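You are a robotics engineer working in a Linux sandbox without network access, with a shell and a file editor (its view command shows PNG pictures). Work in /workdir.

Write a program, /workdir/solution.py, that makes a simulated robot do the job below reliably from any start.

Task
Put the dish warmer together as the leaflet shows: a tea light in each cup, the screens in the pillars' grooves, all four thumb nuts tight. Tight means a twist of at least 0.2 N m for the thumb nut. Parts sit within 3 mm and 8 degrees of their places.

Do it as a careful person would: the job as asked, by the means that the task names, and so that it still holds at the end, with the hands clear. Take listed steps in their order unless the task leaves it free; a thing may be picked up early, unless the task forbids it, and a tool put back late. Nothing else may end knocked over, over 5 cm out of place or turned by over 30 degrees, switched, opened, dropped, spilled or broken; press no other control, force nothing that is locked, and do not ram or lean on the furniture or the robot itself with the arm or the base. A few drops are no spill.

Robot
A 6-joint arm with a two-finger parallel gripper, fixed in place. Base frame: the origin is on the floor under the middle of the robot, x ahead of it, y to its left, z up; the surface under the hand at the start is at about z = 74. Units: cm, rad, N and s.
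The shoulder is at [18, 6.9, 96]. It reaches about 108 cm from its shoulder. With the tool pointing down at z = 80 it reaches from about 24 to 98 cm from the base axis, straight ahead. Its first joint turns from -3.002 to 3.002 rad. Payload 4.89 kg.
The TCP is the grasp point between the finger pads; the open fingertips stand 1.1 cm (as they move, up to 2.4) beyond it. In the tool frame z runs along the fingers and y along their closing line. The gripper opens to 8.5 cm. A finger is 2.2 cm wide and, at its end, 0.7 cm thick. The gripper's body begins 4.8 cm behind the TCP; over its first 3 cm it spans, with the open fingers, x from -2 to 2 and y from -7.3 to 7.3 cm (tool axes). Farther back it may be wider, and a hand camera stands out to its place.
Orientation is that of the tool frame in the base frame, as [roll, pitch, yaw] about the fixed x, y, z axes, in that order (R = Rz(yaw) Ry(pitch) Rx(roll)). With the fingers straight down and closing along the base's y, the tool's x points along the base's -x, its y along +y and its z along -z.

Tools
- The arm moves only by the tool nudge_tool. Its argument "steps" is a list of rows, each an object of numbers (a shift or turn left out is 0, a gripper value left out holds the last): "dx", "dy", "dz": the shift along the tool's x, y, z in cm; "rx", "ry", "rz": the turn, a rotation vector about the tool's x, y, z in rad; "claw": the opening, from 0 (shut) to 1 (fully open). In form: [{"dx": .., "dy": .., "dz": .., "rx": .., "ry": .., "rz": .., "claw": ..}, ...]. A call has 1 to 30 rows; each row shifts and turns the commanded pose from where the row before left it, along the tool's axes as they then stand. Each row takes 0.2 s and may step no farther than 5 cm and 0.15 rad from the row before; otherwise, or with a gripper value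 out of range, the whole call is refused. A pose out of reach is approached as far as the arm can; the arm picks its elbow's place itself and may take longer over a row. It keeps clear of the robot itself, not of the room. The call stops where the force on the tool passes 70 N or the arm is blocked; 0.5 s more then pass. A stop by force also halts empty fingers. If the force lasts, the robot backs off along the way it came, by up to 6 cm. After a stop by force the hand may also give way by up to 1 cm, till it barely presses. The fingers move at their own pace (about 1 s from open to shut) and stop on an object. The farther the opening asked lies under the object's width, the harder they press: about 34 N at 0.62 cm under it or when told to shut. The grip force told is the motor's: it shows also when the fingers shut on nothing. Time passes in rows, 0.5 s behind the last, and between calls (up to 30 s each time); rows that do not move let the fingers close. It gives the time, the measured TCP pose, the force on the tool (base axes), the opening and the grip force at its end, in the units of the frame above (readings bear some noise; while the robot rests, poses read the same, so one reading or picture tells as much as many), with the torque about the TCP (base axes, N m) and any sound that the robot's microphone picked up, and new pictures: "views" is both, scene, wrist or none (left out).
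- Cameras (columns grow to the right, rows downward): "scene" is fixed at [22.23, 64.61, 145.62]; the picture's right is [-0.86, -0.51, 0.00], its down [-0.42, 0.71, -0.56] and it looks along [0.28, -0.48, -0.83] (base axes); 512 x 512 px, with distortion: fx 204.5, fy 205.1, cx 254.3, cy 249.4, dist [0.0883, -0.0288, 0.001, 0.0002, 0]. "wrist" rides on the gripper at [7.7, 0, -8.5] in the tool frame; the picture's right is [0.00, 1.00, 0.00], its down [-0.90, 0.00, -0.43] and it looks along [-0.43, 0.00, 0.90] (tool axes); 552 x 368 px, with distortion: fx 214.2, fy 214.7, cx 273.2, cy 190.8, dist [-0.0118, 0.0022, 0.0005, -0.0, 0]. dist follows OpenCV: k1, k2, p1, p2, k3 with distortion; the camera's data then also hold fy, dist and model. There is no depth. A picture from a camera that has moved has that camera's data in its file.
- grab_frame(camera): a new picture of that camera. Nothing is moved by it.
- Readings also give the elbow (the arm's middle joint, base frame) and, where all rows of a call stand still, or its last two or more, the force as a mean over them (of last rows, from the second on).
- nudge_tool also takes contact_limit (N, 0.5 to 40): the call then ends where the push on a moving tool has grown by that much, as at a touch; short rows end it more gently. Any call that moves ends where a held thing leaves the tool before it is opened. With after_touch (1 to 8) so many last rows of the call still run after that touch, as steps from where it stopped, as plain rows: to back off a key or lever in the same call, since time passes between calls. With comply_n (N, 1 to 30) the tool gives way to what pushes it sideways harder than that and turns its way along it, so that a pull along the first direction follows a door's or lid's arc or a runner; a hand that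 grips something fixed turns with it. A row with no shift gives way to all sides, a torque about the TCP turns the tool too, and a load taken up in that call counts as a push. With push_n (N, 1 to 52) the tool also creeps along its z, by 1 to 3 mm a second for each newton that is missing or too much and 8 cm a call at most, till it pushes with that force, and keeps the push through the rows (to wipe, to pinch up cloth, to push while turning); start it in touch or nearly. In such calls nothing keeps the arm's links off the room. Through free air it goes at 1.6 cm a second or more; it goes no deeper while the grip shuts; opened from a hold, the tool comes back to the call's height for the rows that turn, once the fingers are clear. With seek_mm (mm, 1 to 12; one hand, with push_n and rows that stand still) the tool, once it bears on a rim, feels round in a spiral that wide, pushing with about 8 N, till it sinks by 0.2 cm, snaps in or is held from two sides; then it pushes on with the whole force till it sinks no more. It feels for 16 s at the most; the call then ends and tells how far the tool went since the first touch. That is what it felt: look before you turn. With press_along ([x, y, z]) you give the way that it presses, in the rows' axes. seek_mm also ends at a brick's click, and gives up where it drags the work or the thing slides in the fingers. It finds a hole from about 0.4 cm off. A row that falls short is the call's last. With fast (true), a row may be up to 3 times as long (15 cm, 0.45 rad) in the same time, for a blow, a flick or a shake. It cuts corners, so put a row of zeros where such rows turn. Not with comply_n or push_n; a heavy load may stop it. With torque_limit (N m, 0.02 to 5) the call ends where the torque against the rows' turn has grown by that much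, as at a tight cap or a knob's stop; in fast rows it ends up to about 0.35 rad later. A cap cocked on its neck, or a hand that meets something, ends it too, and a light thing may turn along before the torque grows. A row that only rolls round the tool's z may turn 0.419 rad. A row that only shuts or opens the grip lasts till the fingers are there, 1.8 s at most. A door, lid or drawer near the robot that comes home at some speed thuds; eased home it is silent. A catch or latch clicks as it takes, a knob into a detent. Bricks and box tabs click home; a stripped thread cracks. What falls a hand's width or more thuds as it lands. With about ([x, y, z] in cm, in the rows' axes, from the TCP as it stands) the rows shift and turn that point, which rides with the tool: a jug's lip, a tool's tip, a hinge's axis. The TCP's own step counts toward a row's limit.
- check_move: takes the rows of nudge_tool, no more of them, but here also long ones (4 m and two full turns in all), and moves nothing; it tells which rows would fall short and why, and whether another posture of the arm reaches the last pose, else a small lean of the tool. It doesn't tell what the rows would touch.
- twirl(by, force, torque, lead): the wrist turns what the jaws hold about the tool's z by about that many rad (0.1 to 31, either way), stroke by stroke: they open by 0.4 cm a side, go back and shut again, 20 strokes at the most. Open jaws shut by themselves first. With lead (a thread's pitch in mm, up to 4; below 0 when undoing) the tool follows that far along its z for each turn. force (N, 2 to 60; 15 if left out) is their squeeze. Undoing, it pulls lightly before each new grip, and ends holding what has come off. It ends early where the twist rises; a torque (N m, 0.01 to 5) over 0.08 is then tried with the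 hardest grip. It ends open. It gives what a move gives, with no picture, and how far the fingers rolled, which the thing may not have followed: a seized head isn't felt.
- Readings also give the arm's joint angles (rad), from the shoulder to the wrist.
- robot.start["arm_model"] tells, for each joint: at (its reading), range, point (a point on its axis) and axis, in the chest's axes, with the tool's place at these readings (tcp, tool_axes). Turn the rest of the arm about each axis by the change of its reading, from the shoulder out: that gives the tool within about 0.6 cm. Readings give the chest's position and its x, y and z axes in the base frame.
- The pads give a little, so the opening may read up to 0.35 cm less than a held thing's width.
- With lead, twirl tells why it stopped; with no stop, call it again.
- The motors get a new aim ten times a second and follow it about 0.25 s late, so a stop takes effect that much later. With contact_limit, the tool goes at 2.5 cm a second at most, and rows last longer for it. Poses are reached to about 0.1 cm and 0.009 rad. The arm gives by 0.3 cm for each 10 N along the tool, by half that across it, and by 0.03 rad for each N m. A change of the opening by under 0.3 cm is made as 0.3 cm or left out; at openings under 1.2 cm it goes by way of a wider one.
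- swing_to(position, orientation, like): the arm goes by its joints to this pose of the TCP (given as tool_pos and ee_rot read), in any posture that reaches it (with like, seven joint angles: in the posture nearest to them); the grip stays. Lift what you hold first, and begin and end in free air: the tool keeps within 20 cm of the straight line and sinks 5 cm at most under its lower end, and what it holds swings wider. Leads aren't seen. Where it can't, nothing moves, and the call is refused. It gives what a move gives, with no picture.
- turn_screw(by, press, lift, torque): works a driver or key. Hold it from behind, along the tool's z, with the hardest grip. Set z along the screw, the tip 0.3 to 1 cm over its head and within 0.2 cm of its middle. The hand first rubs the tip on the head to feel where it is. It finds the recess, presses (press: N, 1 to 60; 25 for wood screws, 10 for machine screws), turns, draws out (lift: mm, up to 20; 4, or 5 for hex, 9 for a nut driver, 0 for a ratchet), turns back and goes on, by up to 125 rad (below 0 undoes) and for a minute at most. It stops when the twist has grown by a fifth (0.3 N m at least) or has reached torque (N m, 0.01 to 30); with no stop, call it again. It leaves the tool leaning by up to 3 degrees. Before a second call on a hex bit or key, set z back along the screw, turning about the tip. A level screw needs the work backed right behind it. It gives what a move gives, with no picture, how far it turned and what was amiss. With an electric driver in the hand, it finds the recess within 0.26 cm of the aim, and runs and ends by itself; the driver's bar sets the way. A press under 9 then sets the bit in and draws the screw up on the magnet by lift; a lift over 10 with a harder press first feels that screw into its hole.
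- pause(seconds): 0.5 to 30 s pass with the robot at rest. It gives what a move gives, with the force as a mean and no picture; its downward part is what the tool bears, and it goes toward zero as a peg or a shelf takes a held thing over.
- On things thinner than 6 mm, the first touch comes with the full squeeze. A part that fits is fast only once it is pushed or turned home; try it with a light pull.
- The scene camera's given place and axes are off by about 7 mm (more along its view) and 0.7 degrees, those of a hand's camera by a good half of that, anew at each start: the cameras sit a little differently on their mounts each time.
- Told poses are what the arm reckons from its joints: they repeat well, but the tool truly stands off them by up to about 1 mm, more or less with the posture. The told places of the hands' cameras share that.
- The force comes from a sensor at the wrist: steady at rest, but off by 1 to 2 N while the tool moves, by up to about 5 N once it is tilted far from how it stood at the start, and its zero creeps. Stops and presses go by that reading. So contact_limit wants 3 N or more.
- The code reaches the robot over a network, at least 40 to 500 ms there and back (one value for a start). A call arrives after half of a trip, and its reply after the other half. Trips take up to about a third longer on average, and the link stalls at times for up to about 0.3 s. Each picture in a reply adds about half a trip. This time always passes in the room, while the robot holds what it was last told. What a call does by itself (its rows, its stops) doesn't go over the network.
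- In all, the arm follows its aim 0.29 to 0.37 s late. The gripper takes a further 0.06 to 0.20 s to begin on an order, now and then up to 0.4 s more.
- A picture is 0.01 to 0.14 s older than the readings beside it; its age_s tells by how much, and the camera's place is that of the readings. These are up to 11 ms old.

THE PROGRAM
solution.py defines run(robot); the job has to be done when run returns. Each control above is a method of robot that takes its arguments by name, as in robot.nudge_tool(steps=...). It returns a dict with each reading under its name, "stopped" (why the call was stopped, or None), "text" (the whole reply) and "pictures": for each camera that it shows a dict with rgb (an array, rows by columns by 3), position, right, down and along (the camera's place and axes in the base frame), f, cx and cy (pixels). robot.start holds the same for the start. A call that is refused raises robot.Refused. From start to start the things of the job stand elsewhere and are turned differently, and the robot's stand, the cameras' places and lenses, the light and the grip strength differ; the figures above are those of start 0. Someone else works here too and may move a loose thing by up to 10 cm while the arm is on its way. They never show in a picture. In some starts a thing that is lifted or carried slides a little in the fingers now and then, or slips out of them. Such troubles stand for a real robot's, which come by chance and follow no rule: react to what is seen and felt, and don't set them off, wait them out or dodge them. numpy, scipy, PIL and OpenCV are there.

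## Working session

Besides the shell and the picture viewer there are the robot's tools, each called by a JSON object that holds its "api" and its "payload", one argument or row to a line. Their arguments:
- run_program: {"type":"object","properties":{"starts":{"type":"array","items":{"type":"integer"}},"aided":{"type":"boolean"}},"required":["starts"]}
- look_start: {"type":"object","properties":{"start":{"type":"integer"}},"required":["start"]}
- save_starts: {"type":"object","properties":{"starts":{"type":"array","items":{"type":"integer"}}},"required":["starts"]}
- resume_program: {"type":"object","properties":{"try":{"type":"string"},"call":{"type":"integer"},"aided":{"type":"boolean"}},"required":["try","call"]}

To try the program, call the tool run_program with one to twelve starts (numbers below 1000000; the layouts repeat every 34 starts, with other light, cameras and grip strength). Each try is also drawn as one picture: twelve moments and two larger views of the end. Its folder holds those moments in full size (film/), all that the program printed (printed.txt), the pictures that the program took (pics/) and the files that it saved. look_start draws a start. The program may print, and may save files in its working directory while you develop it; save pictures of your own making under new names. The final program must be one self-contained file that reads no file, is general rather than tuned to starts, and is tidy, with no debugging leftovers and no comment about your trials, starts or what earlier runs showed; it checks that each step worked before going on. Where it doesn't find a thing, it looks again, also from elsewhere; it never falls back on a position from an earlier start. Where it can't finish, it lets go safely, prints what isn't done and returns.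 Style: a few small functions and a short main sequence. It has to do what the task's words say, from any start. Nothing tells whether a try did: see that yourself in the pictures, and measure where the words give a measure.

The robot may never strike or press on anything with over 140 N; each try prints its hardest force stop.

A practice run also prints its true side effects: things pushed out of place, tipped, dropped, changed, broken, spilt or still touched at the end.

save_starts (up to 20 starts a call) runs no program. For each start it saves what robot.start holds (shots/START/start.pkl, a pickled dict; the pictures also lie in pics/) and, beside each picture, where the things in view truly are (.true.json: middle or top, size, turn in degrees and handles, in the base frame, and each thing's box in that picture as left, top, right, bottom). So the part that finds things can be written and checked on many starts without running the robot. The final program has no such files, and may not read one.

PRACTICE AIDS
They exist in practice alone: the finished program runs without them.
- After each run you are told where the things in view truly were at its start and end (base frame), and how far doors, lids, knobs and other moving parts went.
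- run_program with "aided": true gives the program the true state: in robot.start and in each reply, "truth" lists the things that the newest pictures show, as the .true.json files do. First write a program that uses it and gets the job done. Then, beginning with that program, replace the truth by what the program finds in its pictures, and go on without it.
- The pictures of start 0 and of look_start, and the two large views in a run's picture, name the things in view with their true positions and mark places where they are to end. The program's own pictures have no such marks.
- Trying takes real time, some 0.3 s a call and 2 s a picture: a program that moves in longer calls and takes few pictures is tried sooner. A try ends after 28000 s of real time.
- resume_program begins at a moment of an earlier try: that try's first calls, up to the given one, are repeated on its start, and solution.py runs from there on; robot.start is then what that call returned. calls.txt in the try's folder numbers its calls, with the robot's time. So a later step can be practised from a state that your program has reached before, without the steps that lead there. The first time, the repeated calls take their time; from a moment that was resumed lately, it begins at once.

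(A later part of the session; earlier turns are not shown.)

```bash
cd /workdir; cat dev/src/c_parts.py dev/src/d_view.py
```

```text
# ---------------------------------------------------------------- the parts

PLATE_TOP, RING_HEIGHT, ROD_TOP, CUP_FLOOR, PILLAR_HEIGHT, RAIL = 1.2, 0.5, 9.1, 0.5, 6.2, 0.5
THREAD_PITCH = 1.25
RINGS = (-6.8, 0.0, 6.8)
RODS = [(11.5 * sx, 5.5 * sy) for sx, sy in SIGNS]
BARS = (-6.8, -2.27, 2.27, 6.8)
ALL_ROUND, LENGTHWISE, CROSSWISE = np.arange(24) * math.pi / 12, (0, math.pi), (math.pi / 2, -math.pi / 2)


def circle(radius, x=0.0, y=0.0):
    angles = np.linspace(0, 2 * math.pi, int(12 + 10 * radius), endpoint=False)
    return (x, y) + radius / math.cos(angles[1] / 2) * np.c_[np.cos(angles), np.sin(angles)]


def oblong(half_x, half_y, x=0.0, y=0.0):
    return (x, y) + np.array([(-1, -1), (1, -1), (1, 1), (-1, 1)]) * (half_x, half_y)


def spread(start, end, count):
    return np.linspace(start, end, 2 * max(1, round(count)) + 1)[1::2]


def prism(outline, low, high, spacing=0.4, posts=3, creases=True):
    """Samples of a prism's edges, posts of them on each upright one. A row holds the point, the
    tangent, the normals of the two faces, and whether the edge shows when both faces do."""
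    ends = np.roll(outline, -1, axis=0)
    ways = np.array([heading(math.atan2(y, x)) for x, y in ends - outline])
    outs, rows = np.cross(ways, UP), []
    for start, end, way, out, before in zip(outline, ends, ways, outs, np.roll(outs, 1, axis=0)):
        for point in spread(start, end, max(math.dist(start, end) / spacing, 3 * (len(outline) == 4))):
            rows += [[*point, high, *way, *UP, *out, creases], [*point, low, *way, *-UP, *out, creases]]
        rows += [[*start, z, *UP, *before, *out, creases and before @ out < 0.5] for z in spread(low, high, posts)]
    return np.array(rows, float)


def rim(outline, z, facing=1):
    """Samples of a hole's edge in a face that looks up (1) or down (-1)."""
    rows = prism(outline, z, z)
    rows = rows[rows[:, 8] == facing]
    rows[:, 9:12] = rows[:, 6:9]
    return rows


def plate_edges():
    """The plate's bevelled top edge, trusted only from well inside, where it hides its own shadow."""
    rows = prism(oblong(13.5, 7.5), 0, PLATE_TOP - 0.13, creases=False)
    rows[:, 11] = 0.24
    return rows[rows[:, 8] == 1]


def screen_edges():
    """A screen's edges. From steeply above only its bright top counts, and the ends of that fourfold."""
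    rows = prism(oblong(10.4, 0.15), 0, 4.6, 0.5, 14, False)
    rows[:, [8, 11]] -= 0.5 * (rows[:, [8, 11]] == 0)
    return np.vstack([rows, *[rows[(rows[:, 8] == 1) & (abs(rows[:, 9]) > 0.5)]] * 3])


def block(outline, low, high):
    return [(*outline.min(0), low), (*outline.max(0), high)]


def round_blocks(radius, low, high):
    return [block(oblong(radius * math.cos(a), radius * math.sin(a)), low, high) for a in (0.4, 0.8, 1.2)]


class Kind:
    """One sort of part.

    edges and blocks are its shape, and period is the turn about z that leaves it the same. It is
    taken as found where the share sure of its edges shows. A pinch is (x, y, the height of the
    fingertips, the hand's yaw, width); it is carried by its pinches and may be dragged by its handles.
    """

    def __init__(self, name, edges, blocks, count=0, colour=None, period=0.0, sure=0.6, pinches=(), handles=()):
        self.name, self.count, self.colour, self.period, self.sure = name, count, colour, period, sure
        self.edges, self.blocks, self.pinches, self.handles = np.vstack(edges), np.array(blocks, float), pinches, handles
        self.points = np.unique(np.vstack([self.edges[:, :3], *self.blocks]), axis=0)
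        self.middle = (self.points.min(0) + self.points.max(0)) / 2
        self.size = np.ptp(self.points, axis=0)
        self.large = bool(self.size.max() > 10)


def disc(name, tiers, holes, tips, **more):
    """A round part made of tiers (radius, low, high), the widest first."""
    return Kind(name, [prism(circle(radius), *heights) for radius, *heights in tiers] + holes,
                [box for tier in tiers for box in round_blocks(*tier)],
                pinches=[(0, 0, tips, yaw, 2 * tiers[0][0]) for yaw in ALL_ROUND], **more)


PILLAR_OUTLINE = np.array([(-1, -1), (1.7, -1), (1.7, -0.23), (1, -0.23), (1, 0.23), (1.7, 0.23), (1.7, 1), (-1, 1)])
GRATE_PRISMS = ([(oblong(13.5, 1.4, y=y), 0, RAIL) for y in (-5.5, 5.5)]
                + [(oblong(0.44, 6.5, x=x), RAIL, 2.3) for x in BARS])
LEAFLET_PRISMS = [(oblong(14 - z / 2.4, 21.5, x=14 + z / 2.4), z, z + 1.5) for z in np.arange(0, 26, 1.5)]

BASE = Kind("base", [plate_edges()] + [prism(circle(0.35, *rod), PLATE_TOP, ROD_TOP, 1, 10, False) for rod in RODS],
            [block(oblong(13.3, 7.3), 0, 1.0)], 1, "dark", math.pi, 0.62,
            handles=[(0, 0, PLATE_TOP + 0.7, yaw, 4.72) for yaw in LENGTHWISE])
CUP = disc("cup", [(2.36, 0, 1.5)], [rim(circle(2.0), 1.5)], count=3, colour="teal", sure=0.6, tips=0.65)
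TEA = disc("tea light", [(1.9, 0, 1.8)], [], count=3, colour="pale", sure=0.8, tips=0.7)
NUT = disc("thumb nut", [(1.32, 0.33, 1.5), (0.75, 0, 0.33)], [rim(circle(0.42), 1.5), rim(circle(0.42), 0, -1)],
           count=4, colour="brass", sure=0.75, tips=0.4)
PILLAR = Kind("pillar", [prism(PILLAR_OUTLINE, 0, PILLAR_HEIGHT, 0.3, 4),
                         rim(circle(0.44), PILLAR_HEIGHT), rim(circle(0.44), 0, -1)],
              [block(oblong(1, 1), 0, PILLAR_HEIGHT)]
              + [block(oblong(0.35, 0.385, 1.35, y), 0, PILLAR_HEIGHT) for y in (-0.615, 0.615)],
              4, "pale", 2 * math.pi, 0.65,
              [(0, 0, 3.3, yaw, 2.0) for yaw in LENGTHWISE] + [(0.35, 0, 3.3, yaw, 2.7) for yaw in CROSSWISE])
SCREEN = Kind("screen", [screen_edges()], [block(oblong(10.4, 0.15), 0, 4.6)],
              2, "copper", math.pi, 0.75, [(-2 * math.cos(yaw), 0, 3.2, yaw, 0.3) for yaw in LENGTHWISE])
GRATE = Kind("grate", [prism(*part, 0.6, 1, False) for part in GRATE_PRISMS] + [rim(circle(0.47, *rod), RAIL) for rod in RODS],
             [block(*part) for part in GRATE_PRISMS], 1, "red", math.pi, 0.68,
             [(0, 0, 1.0, yaw, 5.5) for yaw in CROSSWISE],
             [(x, y, 1.0, yaw, 1.0) for x in BARS[::3] for y in (-2.5, 0, 2.5) for yaw in CROSSWISE]
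             + [(*rod, 0.12, yaw, 2.8) for rod in RODS for yaw in LENGTHWISE])
RACK = Kind("rack", [prism(oblong(7, 4), 0, 2.4)], [block(oblong(7, 4), 0, 0.6)])
LEAFLET = Kind("leaflet", [prism(*part, 1.5, 1) for part in LEAFLET_PRISMS], [block(*part) for part in LEAFLET_PRISMS[2::4]])
KINDS = (BASE, GRATE, SCREEN, CUP, NUT, TEA, PILLAR)


class Rest:
    """One way in which a part can lie on the table: its pose there, the heights at which it shows
    its colour, the turns at which to look for it, and the finer turns to try round each of those."""

    def __init__(self, kind, turn=(0, 0, 0), levels=(1.0,), lift=0.0):
        points = carry(pose(turn=turn), kind.points)
        length, width, height = np.ptp(points, axis=0)
        self.pose, self.levels = pose((lift - points[:, 2].min()) * UP, turn), lift + height * np.array(levels)
        period = kind.period if abs(self.pose[2, 2]) > 0.99 else 2 * math.pi
        self.yaws, self.turns = [0.0], np.arange(0, period + 0.01, 0.2)
        if max(length / width, width / length) > 1.5:
            step = 0.08 if kind.large else 0.2
            self.yaws = np.arange(0, math.pi, step)
            self.turns = (np.arange(0, period, math.pi)[:, None] + np.linspace(-1.1, 1.1, 7) * step).ravel()


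FLIPPED, ON_EDGE, ON_BACK, ON_SIDE = (0, math.pi, 0), (0, math.pi / 2, 0), (0, -math.pi / 2, 0), (math.pi / 2, 0, 0)
UPRIGHT_FACE = (0.3, 0.6, 0.9)
RESTS = {BASE: [Rest(BASE, levels=(0.1,))],
         GRATE: [Rest(GRATE, levels=(0.3,))],
         SCREEN: [Rest(SCREEN, levels=UPRIGHT_FACE, lift=0.6)],
         CUP: [Rest(CUP, levels=(0.7,)), Rest(CUP, FLIPPED), Rest(CUP, ON_EDGE, UPRIGHT_FACE)],
         TEA: [Rest(TEA), Rest(TEA, FLIPPED), Rest(TEA, ON_EDGE, (0.8,))],
         NUT: [Rest(NUT), Rest(NUT, FLIPPED), Rest(NUT, ON_EDGE, UPRIGHT_FACE)],
         PILLAR: [Rest(PILLAR, turn) for turn in ((0, 0, 0), ON_EDGE, ON_BACK, ON_SIDE)]}


class Thing:
    """One part and where it is believed to be. Its riders sit on it, each at its seat, and move with it."""

    def __init__(self, kind, at):
        self.kind, self.seat, self.held, self.riders = kind, None, False, []
        self.pose = self.home = at

    @property
    def pose(self):
        return self._pose

    @pose.setter
    def pose(self, at):
        self._pose = at
        for rider in self.riders:
            rider.pose = at @ rider.seat

    @property
    def middle(self):
        return carry(self.pose, self.kind.middle)

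    @property
    def points(self):
        return carry(self.pose, self.kind.points)

    @property
    def floor(self):
        return self.points[:, 2].min()

    def gap(self, points):
        """How far the points lie outside the thing's bounds, seen from above."""
        level = np.array(points, float)
        level[..., 2] = self.middle[2]
        outside = abs(carry(inverse(self.pose), level) - self.kind.middle) - self.kind.size / 2
        return np.linalg.norm(np.maximum(outside, 0), axis=-1)


# ---------------------------------------------------------------- pictures

def ramp(value, zero, one):
    return np.clip((value - zero) / (one - zero), 0, 1)


def sample(image, pixels):
    flat = np.asarray(pixels, np.float32).reshape(-1, pixels.shape[-2], 2)
    found = cv2.remap(image, flat, None, cv2.INTER_LINEAR)
    return found.reshape(pixels.shape[:-1] + image.shape[2:])


def colour_masks(log, clear):
    """How well each pixel matches each colour, judged against the pale blue of the table."""
    def shades(image):
        return image[..., 0] - image[..., 2], image[..., 1] - image[..., ::2].mean(-1), image.mean(-1)
    warm, green, light = shades(log)
    blue = (clear > 0) & (abs(warm + 0.3) < 0.24) & (abs(green - 0.03) < 0.1)
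    table = np.median(log[blue], axis=0) if blue.sum() > 500 else np.median(log[clear > 0], axis=0) + (-0.1, 0, 0.1)
    warm, green, light = shades(log - table)
    return {"table": ramp(abs(warm), 0.17, 0.1) * ramp(abs(green), 0.12, 0.07),
            "teal": ramp(warm, 0.05, -0.15) * ramp(green, 0.08, 0.18),
            "pale": ramp(warm, 0.07, 0.16) * ramp(warm, 0.8, 0.6) * ramp(light, -0.5, -0.25),
            "brass": ramp(warm, 0.45, 0.8) * ramp(green, -0.05, 0.08),
            "copper": ramp(warm, 0.7, 1.1) * ramp(green, -0.35, -0.2),
            "red": ramp(warm, 0.7, 1.1) * ramp(green, -0.2, -0.35),
            "dark": ramp(light, -0.3, -0.6) * ramp(warm, 0.12, 0.22) * ramp(warm, 1.0, 0.8)}


def edge_field(log):
    """The strength of the edge at each pixel, as a vector at twice the angle of its normal."""
    slope = (cv2.Sobel(log, cv2.CV_32F, 1, 0) + 1j * cv2.Sobel(log, cv2.CV_32F, 0, 1)) / 8
    doubled = (slope * slope).mean(2)
    doubled /= abs(doubled) + 0.03 ** 2
    return np.dstack([doubled.real, doubled.imag]).astype(np.float32)


class View:
    """A picture of the wrist camera. mount is the camera's true pose relative to the told one."""

    def __init__(self, picture, tool, opening, mount):
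        self.picture, self.tool = picture, tool
        self.told = pose(picture["position"])
        self.told[:3, :3] = Rotation.from_matrix(np.c_[picture["right"], picture["down"], picture["along"]]).as_matrix()
        self.camera = self.told @ mount
        rgb = picture["rgb"].astype(np.float32)
        self.light = (rgb / 255) ** 2.2
        self.clear = np.zeros(rgb.shape[:2], np.float32)
        self.clear[3:-3, 3:-3] = 1
        for box in hand_boxes(opening)[:7]:
            corners = self.project(carry(tool, list(itertools.product(*box.T))))
            cv2.fillConvexPoly(self.clear, cv2.convexHull(corners.round().astype(np.int32)), 0)
        log = np.log(cv2.GaussianBlur(rgb, (0, 0), 0.8) + 6)
        self.masks, self.field = colour_masks(log, self.clear), edge_field(log)

    def project(self, points, camera=None):
        local = carry(inverse(self.camera if camera is None else camera), points)
        x, y = (local[..., i] / np.maximum(local[..., 2], 0.01) for i in (0, 1))
        k1, k2, p1, p2, k3 = self.picture["dist"]
        r = np.minimum(x * x + y * y, 4)
        radial = 1 + r * (k1 + r * (k2 + r * k3))
        bent = np.stack([x * radial + 2 * p1 * x * y + p2 * (r + 2 * x * x),
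                         y * radial + 2 * p2 * x * y + p1 * (r + 2 * y * y)], -1)
        return bent * (self.picture["f"], self.picture["fy"]) + (self.picture["cx"] - 0.5, self.picture["cy"] - 0.5)

    def hidden(self, points, things):
        """Which points lie behind a block of one of the things."""
        covered = np.zeros(len(points), bool)
        for thing in things:
            to_part = inverse(thing.pose)
            start = carry(to_part, points)[:, None]
            ray = carry(to_part, self.camera[:3, 3]) - start + 1e-9
            low, high = ((thing.kind.blocks[:, i] + inset - start) / ray for i, inset in ((0, 0.04), (1, -0.04)))
            enter, leave = np.minimum(low, high).max(2), np.maximum(low, high).min(2)
            covered |= ((enter < leave) & (leave > 0) & (enter < 1)).any(1)
        return covered

    def outline(self, thing):
        """Points on the edges that face the camera, each with a second point a little along its edge.
        Edges at the thing's foot are lost in the shadow there."""
        edges = thing.kind.edges
        eye = carry(inverse(thing.pose), self.camera[:3, 3]) - edges[:, :3]
        first, second = ((eye * edges[:, i:i + 3]).sum(1) > 0 for i in (6, 9))
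        edges = edges[(first != second) | (first & second & (edges[:, 12] > 0))]
        pairs = carry(thing.pose, np.stack([edges[:, :3], edges[:, :3] + 0.01 * edges[:, 3:6]], 1))
        return pairs[thing.held | (pairs[:, 0, 2] > thing.floor + 0.4)]

    def edges(self, thing, others=()):
        """The edge samples of the thing and its riders in this picture: points, their normals in
        the picture, and the share of them that nothing else covers."""
        pairs = np.vstack([self.outline(thing), *(self.outline(rider)[::3] for rider in thing.riders)])
        pairs = pairs[~self.hidden(pairs[:, 0], [thing, *thing.riders])]
        points, pixels = pairs[:, 0], self.project(pairs)
        tangents = pixels[:, 1] - pixels[:, 0]
        normals = tangents[:, ::-1] * (1, -1) / (np.linalg.norm(tangents, axis=1, keepdims=True) + 1e-9)
        shown = (sample(self.clear, pixels[:, 0]) > 0.9) & ~self.hidden(points, others)
        return points[shown], normals[shown], shown.mean()

    def nearest_edges(self, pixels, normals, reach):
        """For each pixel, how far along its normal the likeliest edge lies, and that edge's contrast."""
        steps = np.arange(-reach - 1, reach + 1.01, 0.25)
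        lines = pixels[:, None] + steps[:, None] * normals[:, None]
        along = (normals[:, ::-1] * (1, -1))[:, None]
        profile = sum(sample(self.light, lines + k * along) for k in (-1, 0, 1)) / 3
        profile = cv2.GaussianBlur(profile, (5, 1), 1.2)
        slope = np.linalg.norm(profile[:, 4:] - profile[:, :-4], axis=2)
        contrast = (slope / (np.linalg.norm(profile[:, 2:-2], axis=2) + 0.03))[:, 1:-1]
        before, here, after = slope[:, :-2], slope[:, 1:-1], slope[:, 2:]
        contrast = contrast * ((here >= after) & (here > before))
        offsets = steps[3:-3] + 0.125 * (after - before) / np.maximum(2 * here - before - after, 1e-6)
        best = np.arange(len(pixels)), np.argmax(contrast * np.exp(-(steps[3:-3] / reach) ** 2), axis=1)
        return np.clip(offsets[best], -reach, reach), contrast[best]


def nudged(frame, change):
    """The motion that shifts and turns by change, in the axes of frame."""
    return frame @ pose(change[:3], change[3:]) @ inverse(frame)


def fit(thing, views, frame, doubt, others=(), mount_doubt=(0,) * 6, reaches=(3, 2, 1.5)):
    """Moves the thing so that its edges lie on those in the pictures. doubt is how far it may shift
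    and turn in the axes of frame. With mount_doubt the camera's mount is corrected too."""
    doubt = np.r_[doubt, mount_doubt]
    probes = np.diag(doubt)[doubt > 0] * 1e-3
    start, cameras, total = thing.pose, [view.camera for view in views], np.zeros(len(probes))
    for reach in reaches:
        found = []
        for view in views:
            points, normals, _ = view.edges(thing, others)
            if len(points):
                pixels = view.project(points)
                moves = [view.project(carry(nudged(frame, p[:6]), points), view.camera @ pose(p[6:9], p[9:])) - pixels
                         for p in probes]
                found.append(np.c_[(*view.nearest_edges(pixels, normals, reach), (moves * normals).sum(2).T * 1e3)])
        if not found:
            return
        found = np.vstack(found)
        offsets, contrast, slopes = found[:, 0], found[:, 1], found[:, 2:]
        step = np.zeros(len(probes))
        for width in np.geomspace(reach, 0.5, 6):
            weights = ramp(contrast, 0.03, 0.2) / (1 + ((offsets - slopes @ step) / width) ** 2) ** 2 / 0.5 ** 2
            step = np.linalg.solve(slopes.T * weights @ slopes + np.eye(len(step)), slopes.T * weights @ offsets - total)
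        total += step
        change = total @ probes * 1e3
        thing.pose = nudged(frame, change[:6]) @ start
        for view, camera in zip(views, cameras):
            view.camera = camera @ pose(change[6:9], change[9:])
```

```bash
cd /workdir; cat dev/src/e_find.py dev/src/f_bench.py
```

```text
# ---------------------------------------------------------------- finding parts in a picture

CELL = 0.3


def footprint(thing):
    """The thing's outline from above, as a picture centred on its middle."""
    half = int(np.linalg.norm(thing.kind.size) / 2 / CELL) + 5
    shape = np.zeros((2 * half + 1,) * 2, np.uint8)
    for box in thing.kind.blocks:
        corners = (carry(thing.pose, list(itertools.product(*box.T))) - thing.middle)[:, :2] / CELL + half
        cv2.fillConvexPoly(shape, cv2.convexHull(corners.round().astype(np.int32)), 1)
    return shape


def guesses(view, kind, rest, centre, span):
    """Poses within span of centre at which the picture has the kind's colour in the kind's outline,
    each with how well it does, the best first."""
    steps = np.arange(-span - kind.size.max() / 2, span + kind.size.max() / 2, CELL)
    cells = np.dstack([*np.meshgrid(centre[0] + steps, centre[1] + steps), np.zeros((len(steps),) * 2)])
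    levels = [view.project(cells + (TABLE + z) * UP) for z in rest.levels]
    clear = np.min([sample(view.clear, pixels) for pixels in levels], axis=0)
    colour = np.min([sample(view.masks[kind.colour], pixels) for pixels in levels], axis=0) * clear
    if colour.sum() < 10:
        return []
    things, scores = [Thing(kind, upright(0, 0, TABLE, yaw) @ rest.pose) for yaw in rest.yaws], []
    for thing in things:
        inside = footprint(thing)
        around = cv2.dilate(inside, np.ones((7, 7))) - cv2.dilate(inside, np.ones((3, 3)))
        within, without = (cv2.filter2D(colour, -1, part / part.sum(), borderType=0)
                           / np.maximum(cv2.filter2D(clear, -1, part / part.sum(), borderType=0), 0.6)
                           for part in (inside, around))
        scores.append(within - without)
    score, which = np.max(scores, axis=0), np.argmax(scores, axis=0)
    peaks = np.argwhere((score > 0.2) & (score == cv2.dilate(score, np.ones((9, 9)))))
    peaks = sorted(map(tuple, peaks), key=lambda peak: -score[peak])[:2 * kind.count + 4]
    return [(shifted(things[which[peak]].pose, (cells[peak] - things[which[peak]].middle) * (1, 1, 0)), score[peak])
            for peak in peaks]


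def level_shifts(thing, view, span):
    """A grid of shifts up to span, about a pixel apart."""
    step = np.linalg.norm(thing.middle - view.camera[:3, 3]) / view.picture["f"] * 1.3
    steps = np.linspace(-span, span, 2 * math.ceil(span / step) + 1)
    return np.array(list(itertools.product(steps, steps, [0])))


def sweep(thing, view, shifts, turns=(0,), others=()):
    """Moves the thing by the one of shifts and the one of turns at which most edges agree."""
    start, frame, best = thing.pose, pose(thing.middle), (-1, thing.pose)
    for turn in turns:
        thing.pose = nudged(frame, (0, 0, 0, 0, 0, turn)) @ start
        points, normals, _ = view.edges(thing, others)
        if len(points):
            points, normals = (rows[::len(points) // 200 + 1] for rows in (points, normals))
            doubled = np.c_[normals[:, 0] ** 2 - normals[:, 1] ** 2, 2 * normals.prod(1)]
            scores = (sample(view.field, view.project(points + shifts[:, None])) * doubled).sum(2).mean(1)
            best = max(best, (scores.max(), shifted(thing.pose, shifts[scores.argmax()])), key=lambda b: b[0])
    thing.pose = best[1]


def support(thing, view, others=()):
    """The share of the thing's visible edges that the picture bears out, and the share visible."""
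    points, normals, shown = view.edges(thing, others)
    if len(points) < 8:
        return 0.0, 0.0
    pixels = view.project(points)
    offsets, contrast = view.nearest_edges(pixels, normals, 1.5)
    field = sample(view.field, pixels)
    aligned = np.cos(np.arctan2(field[:, 1], field[:, 0]) - 2 * np.arctan2(normals[:, 1], normals[:, 0]))
    return (ramp(contrast, 0.03, 0.1) * ramp(abs(offsets), 1.3, 0.7) * ramp(aligned, 0.3, 0.7)).mean(), shown


def on_table(thing, view, others=()):
    """The share of table among what the picture shows round the thing."""
    inside = footprint(thing)
    around = cv2.dilate(inside, np.ones((11, 11))) - cv2.dilate(inside, np.ones((9, 9)))
    cells = (np.argwhere(around)[:, ::-1] - len(inside) // 2) * CELL + thing.middle[:2]
    cells = np.c_[cells, np.full(len(cells), TABLE)]
    pixels = view.project(cells)
    shown = sample(view.clear, pixels) * ~view.hidden(cells, [thing, *others])
    return sample(view.masks["table"], pixels) @ shown / (shown.sum() + 1)


def settle(thing, view, span, turns, others=()):
    """Finds the exact place of a thing that lies about where it is believed to be."""
    sweep(thing, view, level_shifts(thing, view, span), turns, others)
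    fit(thing, [view], pose(thing.middle), (0.5, 0.5, 0, 0, 0, 0.1 * (len(turns) > 1)), others, reaches=(2, 1.5, 1.5))
    return support(thing, view, others)
# ---------------------------------------------------------------- the table and what is on it

GROUND = np.dstack([*np.meshgrid(np.arange(150.0), np.arange(-125.0, 125)), np.full((250, 150), TABLE)])
CARRY_HEIGHT = 11.0


def at_ground(chart, points):
    return sample(chart.astype(np.float32), np.atleast_2d(points)[:, :2] - GROUND[0, 0, :2])


def slant(camera, points):
    ray = points - camera[:3, 3]
    return np.linalg.norm(ray[..., :2], axis=-1) / -ray[..., 2]


class Bench:
    """The arm, the things that it has seen, and charts of where it has seen bare table and paper."""

    def __init__(self, robot):
        self.robot, self.arm, self.mount = robot, Arm(robot), np.eye(4)
        self.things, self.held, self.grip, self.strayed = [], None, None, set()
        self.seen, self.bare, self.white = np.zeros((3, *GROUND.shape[:2]), np.float32)

    def of(self, kind):
        return [thing for thing in self.things if thing.kind is kind]

    @property
    def base(self):
        return self.of(BASE)[0]

    def seated(self, kind):
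        return [thing for thing in self.base.riders if thing.kind is kind]

    def loose(self, kind):
        return [thing for thing in self.of(kind) if thing.seat is None]

    def missing(self, kind):
        return len(self.of(kind)) < kind.count

    def forget(self, thing):
        """Gives a part up as gone; from now on, parts of its kind may lie any way up."""
        self.things.remove(thing)
        self.strayed.add(thing.kind)

    def release(self):
        """Notes that the hand has left its part where it is."""
        if self.held:
            self.held.pose, self.held.held, self.held = self.arm.tool @ self.grip, False, None

    def others(self, *left_out):
        riders = [rider for thing in left_out if thing for rider in thing.riders]
        return [thing for thing in self.things if thing not in left_out and thing not in riders]

    def cloud(self, *left_out):
        points = [thing.points for thing in self.others(self.held, *left_out)]
        return np.vstack(points + [np.zeros((1, 3))])

    def boxes(self, opening):
        """The boxes of the hand and of what it holds."""
        if not self.held:
            return hand_boxes(opening)
        load = carry(self.grip, self.held.kind.points)
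        return np.vstack([hand_boxes(opening), [(load.min(0), load.max(0))]])

    def table(self):
        """For each cell, how far it lies inside the part of the table that has been seen."""
        cells = np.argwhere(cv2.erode(np.uint8(self.bare > 0.7), np.ones((5, 5))))[:, ::-1]
        hull = cv2.convexHull(np.int32([*cells, *circle(25, *(SHOULDER - GROUND[0, 0])[:2])]))
        return cv2.distanceTransform(cv2.fillConvexPoly(np.zeros(self.bare.shape, np.uint8), hull, 1), cv2.DIST_L2, 5)

    def view(self):
        pictures = self.arm.reply.get("pictures") or self.robot.grab_frame(camera="wrist")["pictures"]
        if self.held:
            self.held.pose = self.arm.tool @ self.grip
        return View(pictures["wrist"], self.arm.tool, self.arm.opening, self.mount)

    def routes(self, goal, boxes):
        """Ways to goal, the plainest first: straight, or up, across and down."""
        def aloft(tool, height, radius):
            inward = max(0, math.dist(tool[:2, 3], SHOULDER[:2]) - radius) * heading(azimuth(tool[:3, 3]))
            return shifted(tool, max(0, TABLE + height - lowest(tool, boxes)) * UP - inward)
        if apart(self.arm.aim, goal) < 10 and clearance(self.arm.aim, boxes, self.cloud()) > 0.5:
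            yield [goal]
        for height, radius in itertools.product((CARRY_HEIGHT, 16, 22, 29), (120, 86, 80, 68)):
            first, last = (aloft(tool, height, radius) for tool in (self.arm.aim, goal))
            yield [first, last, goal]
            way = straight_way(first, last)
            middle = way[len(way) // 2]
            middle[:2, 3] = (SHOULDER + 50 * heading(azimuth(middle[:3, 3])))[:2]
            yield [first, middle, last, goal]

    def travel(self, goal, opening=None):
        """Takes the hand to goal by a clear way, and returns the picture from there."""
        now, then = self.boxes(self.arm.opening), self.boxes(opening or self.arm.opening)
        cloud = self.cloud()
        wanted = 0.8 * min(2, clearance(self.arm.aim, now, cloud), clearance(goal, then, cloud))
        for route in self.routes(goal, np.vstack([now, then])):
            legs = [straight_way(a, b, 2)[1:] for a, b in zip([self.arm.aim] + route, route)]
            if all(clearance(tool, now if leg is legs[0] else then, cloud) >= max(wanted, 0)
                   for leg in legs for tool in leg):
                for i, tool in enumerate(route):
                    if tool is goal or not np.allclose(tool, self.arm.aim, atol=0.05) and not np.allclose(tool, goal):
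                        self.arm.move(tool, opening if i or tool is goal else None, look=tool is goal)
                return self.view()
        raise Trouble("there is no clear way for the hand")


def chart(bench, view):
    pixels = view.project(GROUND)
    shown = sample(view.clear, pixels) * (slant(view.camera, GROUND) < 1.5)
    bench.seen += shown
    bench.bare += shown * sample(view.masks["table"], pixels)
    bench.white += shown * sample(view.masks["pale"], pixels)


def follow(bench, view, target=None):
    """Corrects the places of the loose parts that the picture shows well, and forgets those that are gone."""
    for thing in bench.others(bench.held):
        kind, before, others = thing.kind, thing.pose, bench.others(thing)
        if thing.seat is None and kind in KINDS[1:] and (thing is target or slant(view.camera, thing.middle) < 1.0):
            if view.edges(thing, others)[2] > (0.2 if thing is target else 0.7):
                turns = (0, -0.04, 0.04) if kind.period or abs(thing.pose[2, 2]) < 0.5 else (0,)
                if settle(thing, view, 1.0 + kind.large, turns, others)[0] < kind.sure - 0.25:
                    thing.pose = before
                    if thing is target or not kind.large:
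                        bench.forget(thing)


def sightings(bench, view, kind, centre, span, others):
    """Parts of this kind that the picture shows round centre where none of the others is, the surest first."""
    strayed, found = kind in bench.strayed, []
    for rest in RESTS[kind][:None if strayed else 1]:
        taken = [other for other in others if other.kind in KINDS]
        for guess, likeness in guesses(view, kind, rest, centre, span):
            thing = Thing(kind, guess)
            if slant(view.camera, thing.middle) > 1.2 or any(other.gap(thing.middle) < 0.8 for other in taken):
                continue
            taken += [thing] * kind.large
            score, shown = settle(thing, view, 1.5 if kind.large else 1.0, rest.turns, others)
            if (score > kind.sure - 0.1 * strayed or kind.large and likeness > 0.68) and shown > 0.65:
                if on_table(thing, view, others) > (0.1 if kind is SCREEN else 0.3 if strayed else 0.5):
                    found.append(((score - 0.5) * len(view.edges(thing, others)[0]), thing))
    return [thing for _, thing in sorted(found, key=lambda sighting: -sighting[0])]


def notice(bench, view, target=None):
    """Brings what is known of the table up to date with a picture."""
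    if target and target.kind in bench.strayed:
        for thing in sightings(bench, view, target.kind, target.middle, 2, bench.others(target))[:1]:
            target.pose = thing.pose if target.gap(thing.middle) < 2 else target.pose
    follow(bench, view, target)
    for kind in KINDS:
        if bench.missing(kind) or not kind.large:
            for thing in sightings(bench, view, kind, view.tool[:3, 3], 40 if bench.missing(kind) else 10, bench.things):
                if all(other.gap(thing.middle) > 0.5 for other in bench.of(kind)):
                    bench.things.append(thing)
    screens = bench.loose(SCREEN)
    if len(screens) == 2 and apart(screens[0].pose, screens[1].pose) < 6:
        rack = upright(*(screens[0].middle + screens[1].middle)[:2] / 2, TABLE, yaw_of(screens[0].pose))
        bench.things = bench.others(*bench.of(RACK)) + [Thing(RACK, rack)]


def viewpoints(bench):
    """Poses high over the table, clear of its walls."""
    inside = bench.table()
    for radius, angle, lean in itertools.product((38, 50, 62, 74, 84), np.arange(-1.6, 1.7, 0.16), (-0.25, 0, 0.25)):
        tool = hand_pose((SHOULDER + radius * heading(angle)) * (1, 1, 0) + 104 * UP, angle, lean * heading(angle))
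        if reachable(tool) and at_ground(inside, [tool[:3, 3], *posture(tool)[3]]).min() > 13:
            yield tool


def survey(bench, looks=25):
    """Looks down on the table, round the known parts first and ever more steeply.
    After each look it yields whether it has covered their surroundings."""
    view, cells = bench.view(), GROUND[::3, ::3]
    clear, on_hand = cv2.erode(view.clear, np.ones((25, 25))), inverse(view.tool) @ view.camera

    def slants(tool):
        steep = slant(tool @ on_hand, cells)
        return np.where((sample(clear, view.project(cells, tool @ on_hand)) > 0.5) & (steep < 1.0), steep, 3.0)

    best = slants(view.tool)
    for _ in range(looks):
        chart(bench, view)
        notice(bench, view)
        gaps = [thing.gap(cells) for thing in bench.things if thing.kind in KINDS]
        wanted = np.exp(-(np.min(gaps, axis=0) / 22) ** 2) + 0.02 if gaps else 1
        wanted *= ((bench.table() > 0) | (bench.seen < 0.5))[::3, ::3]
        gains = [(np.sum(wanted * np.maximum(best - slants(tool), 0)), tool) for tool in viewpoints(bench)]
        if not gains:
            raise Trouble("the camera shows no table")
        gain, tool = max(gains, key=lambda option: option[0] / (150 + apart(option[1], view.tool)))
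        yield np.sum(wanted * (best - slants(tool) > 1.5)) < 15
        view = bench.travel(tool, FULL_OPENING)
        best = np.minimum(best, slants(tool))


def find_leaflet(bench):
    """Finds the leaflet's stand by its lower margin, which has table before it and at both ends."""
    paper = (bench.white - bench.bare) / np.maximum(bench.seen, 1)
    offsets = np.dstack([*np.meshgrid(*[np.arange(-28.0, 29)] * 2), np.zeros((57, 57))])
    options = []
    for yaw in azimuth(bench.base.middle) + np.arange(-1.3, 1.3, 0.03):
        x, y = offsets @ heading(yaw), abs(offsets @ heading(yaw + math.pi / 2))
        margin, front, ends = (part / part.sum() for part in (
            (abs(x - 2) < 2) & (y < 21), (abs(x + 2) < 2) & (y < 21), (abs(x - 1.5) < 1.5) & (abs(y - 24) < 3)))
        score = cv2.filter2D(paper, -1, margin - front - 0.5 * ends) * (bench.base.gap(GROUND) < 30)
        options.append((score.max(), upright(*GROUND.reshape(-1, 3)[score.argmax()], yaw)))
    score, place = max(options, key=lambda option: option[0])
    if score > 1:
        bench.things.append(Thing(LEAFLET, place))


def over(bench, place, yaw, height, lean=0.0, aside=0.0):
    """Yields the pose, if there is one, from which the camera faces a place on the table."""
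    place = (*place[:2], TABLE + height) + (3 - 22 * lean) * heading(yaw) + aside * heading(yaw + math.pi / 2)
    tools = [hand_pose(place - back * heading(azimuth(place)), yaw, lean * heading(yaw)) for back in range(0, 25, 3)]
    boxes, cloud = bench.boxes(bench.arm.opening), bench.cloud()
    yield from itertools.islice((tool for tool in tools if clearance(tool, boxes, cloud) > 2), 1)


def look_below(bench):
    """Looks from higher up at the table under the hand."""
    for tool in over(bench, bench.arm.aim[:3, 3], yaw_and_lean(bench.arm.aim)[0], 20):
        notice(bench, bench.travel(tool, FULL_OPENING))


def calibrate(bench):
    """Finds how the camera truly sits on the hand, from views of the base from all sides."""
    base, ahead = bench.base, azimuth(bench.base.middle)
    spots = ((0, 29), (0, 22, 0, 9), (0, 22, 0, -9), (-1.3, 18), (-2.6, 22), (-2.6, 14), (0, 16, 0.3), (0, 14), (1.3, 18), (2.6, 22))
    views = [bench.travel(tool, FULL_OPENING) for turn, *rest in spots for tool in over(bench, base.middle, ahead + turn, *rest)]
    others = bench.others(base)
    for view in views[:1]:
        sweep(base, view, level_shifts(base, view, 2.5), (0, -0.04, 0.04), others)
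    for reaches in ((10, 8, 6, 4, 3), (3, 2, 1.5, 1.5)):
        fit(base, views, base.pose, (1, 1, 0, 0, 0, 0.05), others, (0.5, 0.5, 0.5, 0.01, 0.01, 0.01), reaches)
    if len(views) < 5 or np.mean([support(base, view, others)[0] for view in views]) < 0.55:
        raise Trouble("the views of the base do not agree")
    bench.mount, bench.strayed = inverse(views[0].told) @ views[0].camera, set()
    for view in views[:3]:
        notice(bench, view)


def get_bearings(bench):
    bench.things = []
    for covered in survey(bench):
        if covered and not any(map(bench.missing, KINDS)):
            break
    if not bench.of(BASE):
        raise Trouble("the base was not found")
    find_leaflet(bench)
    calibrate(bench)
```

```bash
cd /workdir; cat dev/src/g_hand.py
```

```text
# ---------------------------------------------------------------- taking and putting down

ANY_LEAN = ALL_ROUND
OPEN_BY, RELEASE_BY = 1.7, 1.1


def pinch_pose(kind, pinch, lean):
    """The tool in the part's frame, leaning about its closing line."""
    x, y, tips, yaw, width = pinch
    half = min(kind.middle[2], tips + 0.5)
    tip = (x, y, half + (tips - half) * math.cos(lean)) + math.sin(lean) * heading(yaw)
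    return hand_pose(tip, yaw, lean * heading(yaw)) @ pose((0, 0, -tip_depth(width)))


def backed(tool):
    """The tool drawn back along itself, as far as the reach allows."""
    ways = [tool @ pose((0, 0, -back)) for back in (7, 5.5, 4)]
    return next((way for way in ways if reachable(way)), ways[-1])


def grips(bench, thing, goals, pinches, leans):
    """The ways to grip the thing so that the hand stays off the table here and at one of the goals."""
    def level(tool):
        return tool[2, 2] < -0.5 and abs(tool[2, 1]) < 0.2
    floors = [carry(place, thing.kind.points)[:, 2].min() for place in (thing.pose, *goals)]
    for pinch, lean in itertools.product(pinches, leans):
        start, fingers = pinch_pose(thing.kind, pinch, lean), hand_boxes(pinch[4])
        if not (level(thing.pose @ start) and reachable(thing.pose @ start)):
            continue
        for goal, floor in zip(goals, floors[1:]):
            hold = start
            if level(goal @ hold):
                for place, under in ((thing.pose, floors[0]), (goal, floor)):
                    lift = max(0, under + min(0.25, pinch[2]) - lowest(place @ hold, fingers))
                    hold = inverse(place) @ raised(place @ hold, lift)
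                if math.dist(hold[:3, 3], start[:3, 3]) < (1.5 if thing.kind.large else 0.9):
                    yield thing.pose @ hold, goal @ hold, pinch[4]


def best_grip(bench, thing, goals, pinches, leans):
    """The tool's pose at the thing and at a goal, and the width there, with the most room."""
    cloud, rooms = bench.cloud(thing), {}

    def room(tool, opening, above):
        key = (tool.round(2).tobytes(), opening)
        if key not in rooms:
            ways = raised(tool, above), raised(tool, 3), backed(tool)
            rooms[key] = min(clearance(way, hand_boxes(opening), cloud) for way in ways)
        return rooms[key]

    def effort(grip):
        here, there, width = grip
        return (sum(8 * math.acos(min(1, -tool[2, 2])) ** 2 + 0.1 * posture(tool)[1] ** 2 for tool in (here, there))
                + 0.15 * abs(posture(here)[1] - posture(bench.arm.tool)[1]) + width / 2
                + 0.1 * math.dist(carry(there, (7.7, 0, 0))[:2], bench.base.middle[:2]))

    best, most = None, 0.1
    for grip in sorted(grips(bench, thing, goals, pinches, leans), key=effort):
        free = min(room(grip[0], grip[2] + OPEN_BY, 0), room(grip[1], grip[2] + RELEASE_BY, 1.0), 1.0)
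        if free > most + 0.02:
            best, most = grip, free
        if most == 1.0:
            break
    return best


def take(bench, thing, goals, pinches, leans=(0,)):
    """Looks at the thing from close by and grips it. Returns the goal that this grip suits, or
    None where the closer look shows that no grip suits any."""
    arm, name = bench.arm, thing.kind.name
    for looks in range(6):
        grip = best_grip(bench, thing, goals, pinches, leans)
        if grip is None:
            return None
        here, there, width = grip
        if looks and apart(backed(here), arm.tool) < 1.5 and np.linalg.norm(turn_of(here @ inverse(arm.tool))) < 0.15:
            break
        notice(bench, bench.travel(backed(here), width + OPEN_BY), thing)
        if thing not in bench.things:
            raise Trouble(f"the {name} is not where it was seen")
    else:
        raise Trouble(f"the looks at the {name} do not agree")
    arm.move(backed(here), width + OPEN_BY)
    if arm.move(here, step=1.5, touch=6) and math.dist(arm.tool[:3, 3], here[:3, 3]) > 0.3:
        raise Trouble(f"the fingers met something over the {name}")
    arm.fingers(width - 0.4 if thing.kind is TEA else 0, look=True)
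    if abs(arm.opening - width) > 0.35:
        raise Trouble(f"the fingers shut to {arm.opening:.1f} cm on the {name}")
    goal = there @ inverse(here) @ thing.pose
    if bench.base.gap(thing.middle) > 0:
        thing.home = thing.pose
    bench.held, bench.grip, thing.held = thing, inverse(here) @ thing.pose, True
    bench.grip[2, 3] += (inverse(arm.tool) @ here)[2, 3]
    if thing.kind is SCREEN:
        check_screen(bench, bench.view())
    else:
        fit_held(bench, bench.view(), (0.15, 0.08, 0.02, 0, 0, 0.01))
    return goal


def fit_held(bench, view, doubt):
    frame = view.tool.copy()
    frame[:3, 3] = carry(view.tool, (0, 0, tip_depth(bench.arm.opening) - 0.7))
    fit(bench.held, [view], frame, doubt, reaches=(4, 2, 1.5))
    bench.grip = inverse(view.tool) @ bench.held.pose


def check_held(bench, view):
    """Sees whether the part has slid down in the fingers, and where it is now."""
    thing, before = bench.held, bench.held.pose
    slides = [x * view.tool[:3, 0] - z * UP for x in (0, -0.1, 0.1) for z in np.arange(-0.1, 1.2, 0.1)]
    sweep(thing, view, np.array(slides))
    doubt = (0.12, 0.05, 0.15, 0, 0.04, 0.01)
    if np.linalg.norm(view.project(thing.middle) - view.project(carry(before, thing.kind.middle))) < 1.5:
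        thing.pose, doubt = before, (0.04, 0.04, 0.02, 0, 0.003, 0.004)
    fit_held(bench, view, doubt)
    if support(thing, view)[0] < 0.3:
        raise Trouble(f"the {thing.kind.name} does not show in the fingers")


def check_screen(bench, view):
    """Sees where along its length a level screen is held; its end needs a plain background."""
    sweep(bench.held, view, np.outer(np.linspace(-1.5, 1.5, 101), bench.held.pose[:3, 0]))
    fit_held(bench, view, (0.1, 0.05, 0, 0, 0, 0.004))
    if support(bench.held, view)[0] < 0.3:
        raise Trouble("the screen does not show in the fingers")


def let_go(bench):
    bench.release()
    bench.arm.fingers(bench.arm.opening + RELEASE_BY)
    bench.arm.move(backed(bench.arm.aim), step=2, look=True)


def put_down(bench, goal):
    """Sets the held part down by touch, however it sits in the fingers."""
    tool, thing = goal @ inverse(bench.grip), bench.held
    bench.travel(raised(tool, 6))
    for _ in range(3):
        bench.arm.move(raised(tool, -0.6), step=1, touch=8 if thing.kind is SCREEN else 4)
        if bench.arm.tool[2, 3] < tool[2, 3] + 0.5:
            break
    let_go(bench)
    thing.pose = goal


def free_places(bench, thing):
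    """Places on bare table in easy reach, the near and roomy ones first."""
    bare = cv2.erode(cv2.morphologyEx(np.uint8(bench.bare > 0.7), cv2.MORPH_CLOSE, np.ones((7, 7))), np.ones((15, 15)))
    cells = GROUND[(bare > 0) & (bench.table() > 18) & (abs(np.linalg.norm(GROUND - SHOULDER, axis=2) - 65) < 18)]
    room = np.min([other.gap(cells) for other in bench.others(thing)], axis=0) - thing.kind.size.max() / 2
    return cells[np.argsort(np.linalg.norm(cells - thing.middle, axis=1) - 8 * np.minimum(room, 9))]


def fetch(bench, thing):
    """Sets a small part down at a free place: upright if one grip can do that, else on its edge,
    which is half way there, else as it lies."""
    kind, place = thing.kind, free_places(bench, thing)[0]
    standing = [np.eye(4)] + [Rest(kind, FLIPPED).pose] * (kind is PILLAR)
    on_edge = [Rest(kind, ON_EDGE).pose @ pose(turn=spin * UP) for spin in ALL_ROUND[:12] if thing.pose[2, 2] < -0.5]
    as_it_lies = [shifted(thing.pose, -thing.middle * (1, 1, 0) - thing.floor * UP)]
    for rests in (standing, on_edge, as_it_lies):
        goal = take(bench, thing, [upright(*place, yaw) @ rest for yaw in ALL_ROUND[::3] for rest in rests], kind.pinches, ANY_LEAN)
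        if goal is not None:
            put_down(bench, goal)
            bench.forget(thing)
            return look_below(bench)
    raise Trouble(f"there is no room to grip the {kind.name}")


def drag(bench, thing, farthest, force, near_enough):
    """Draws a large part over the table, by the shortest clear way after which it is near_enough."""
    cloud = bench.cloud(thing)
    cloud = cloud[cloud[:, 2] < TABLE + thing.kind.size[2]]
    inward = azimuth(thing.middle) + math.pi
    ways = [length * heading(inward + turn) for length in np.linspace(0, farthest, 10)[1:]
            for turn in sorted(np.linspace(-1.2, 1.2, 13), key=abs)]
    wanted = min(2.0, 0.9 * thing.gap(cloud).min())
    for way in ways:
        if near_enough(shifted(thing.pose, way)) and all(
                thing.gap(cloud - share * way).min() >= wanted for share in np.linspace(0.1, 1, 10)):
            pinches, leans = [*thing.kind.pinches, *thing.kind.handles], np.arange(-6, 7) * math.pi / 18
            if take(bench, thing, [shifted(thing.pose, way)], pinches, leans) is None:
                raise Trouble(f"there is no room to grip the {thing.kind.name}")
            bench.arm.move(shifted(bench.arm.aim, way), step=1, touch=force)
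            let_go(bench)
            thing.pose = upright(*thing.pose[:2, 3], TABLE, yaw_of(thing.pose))
            return
    raise Trouble(f"there is no clear way to draw the {thing.kind.name} nearer")
```

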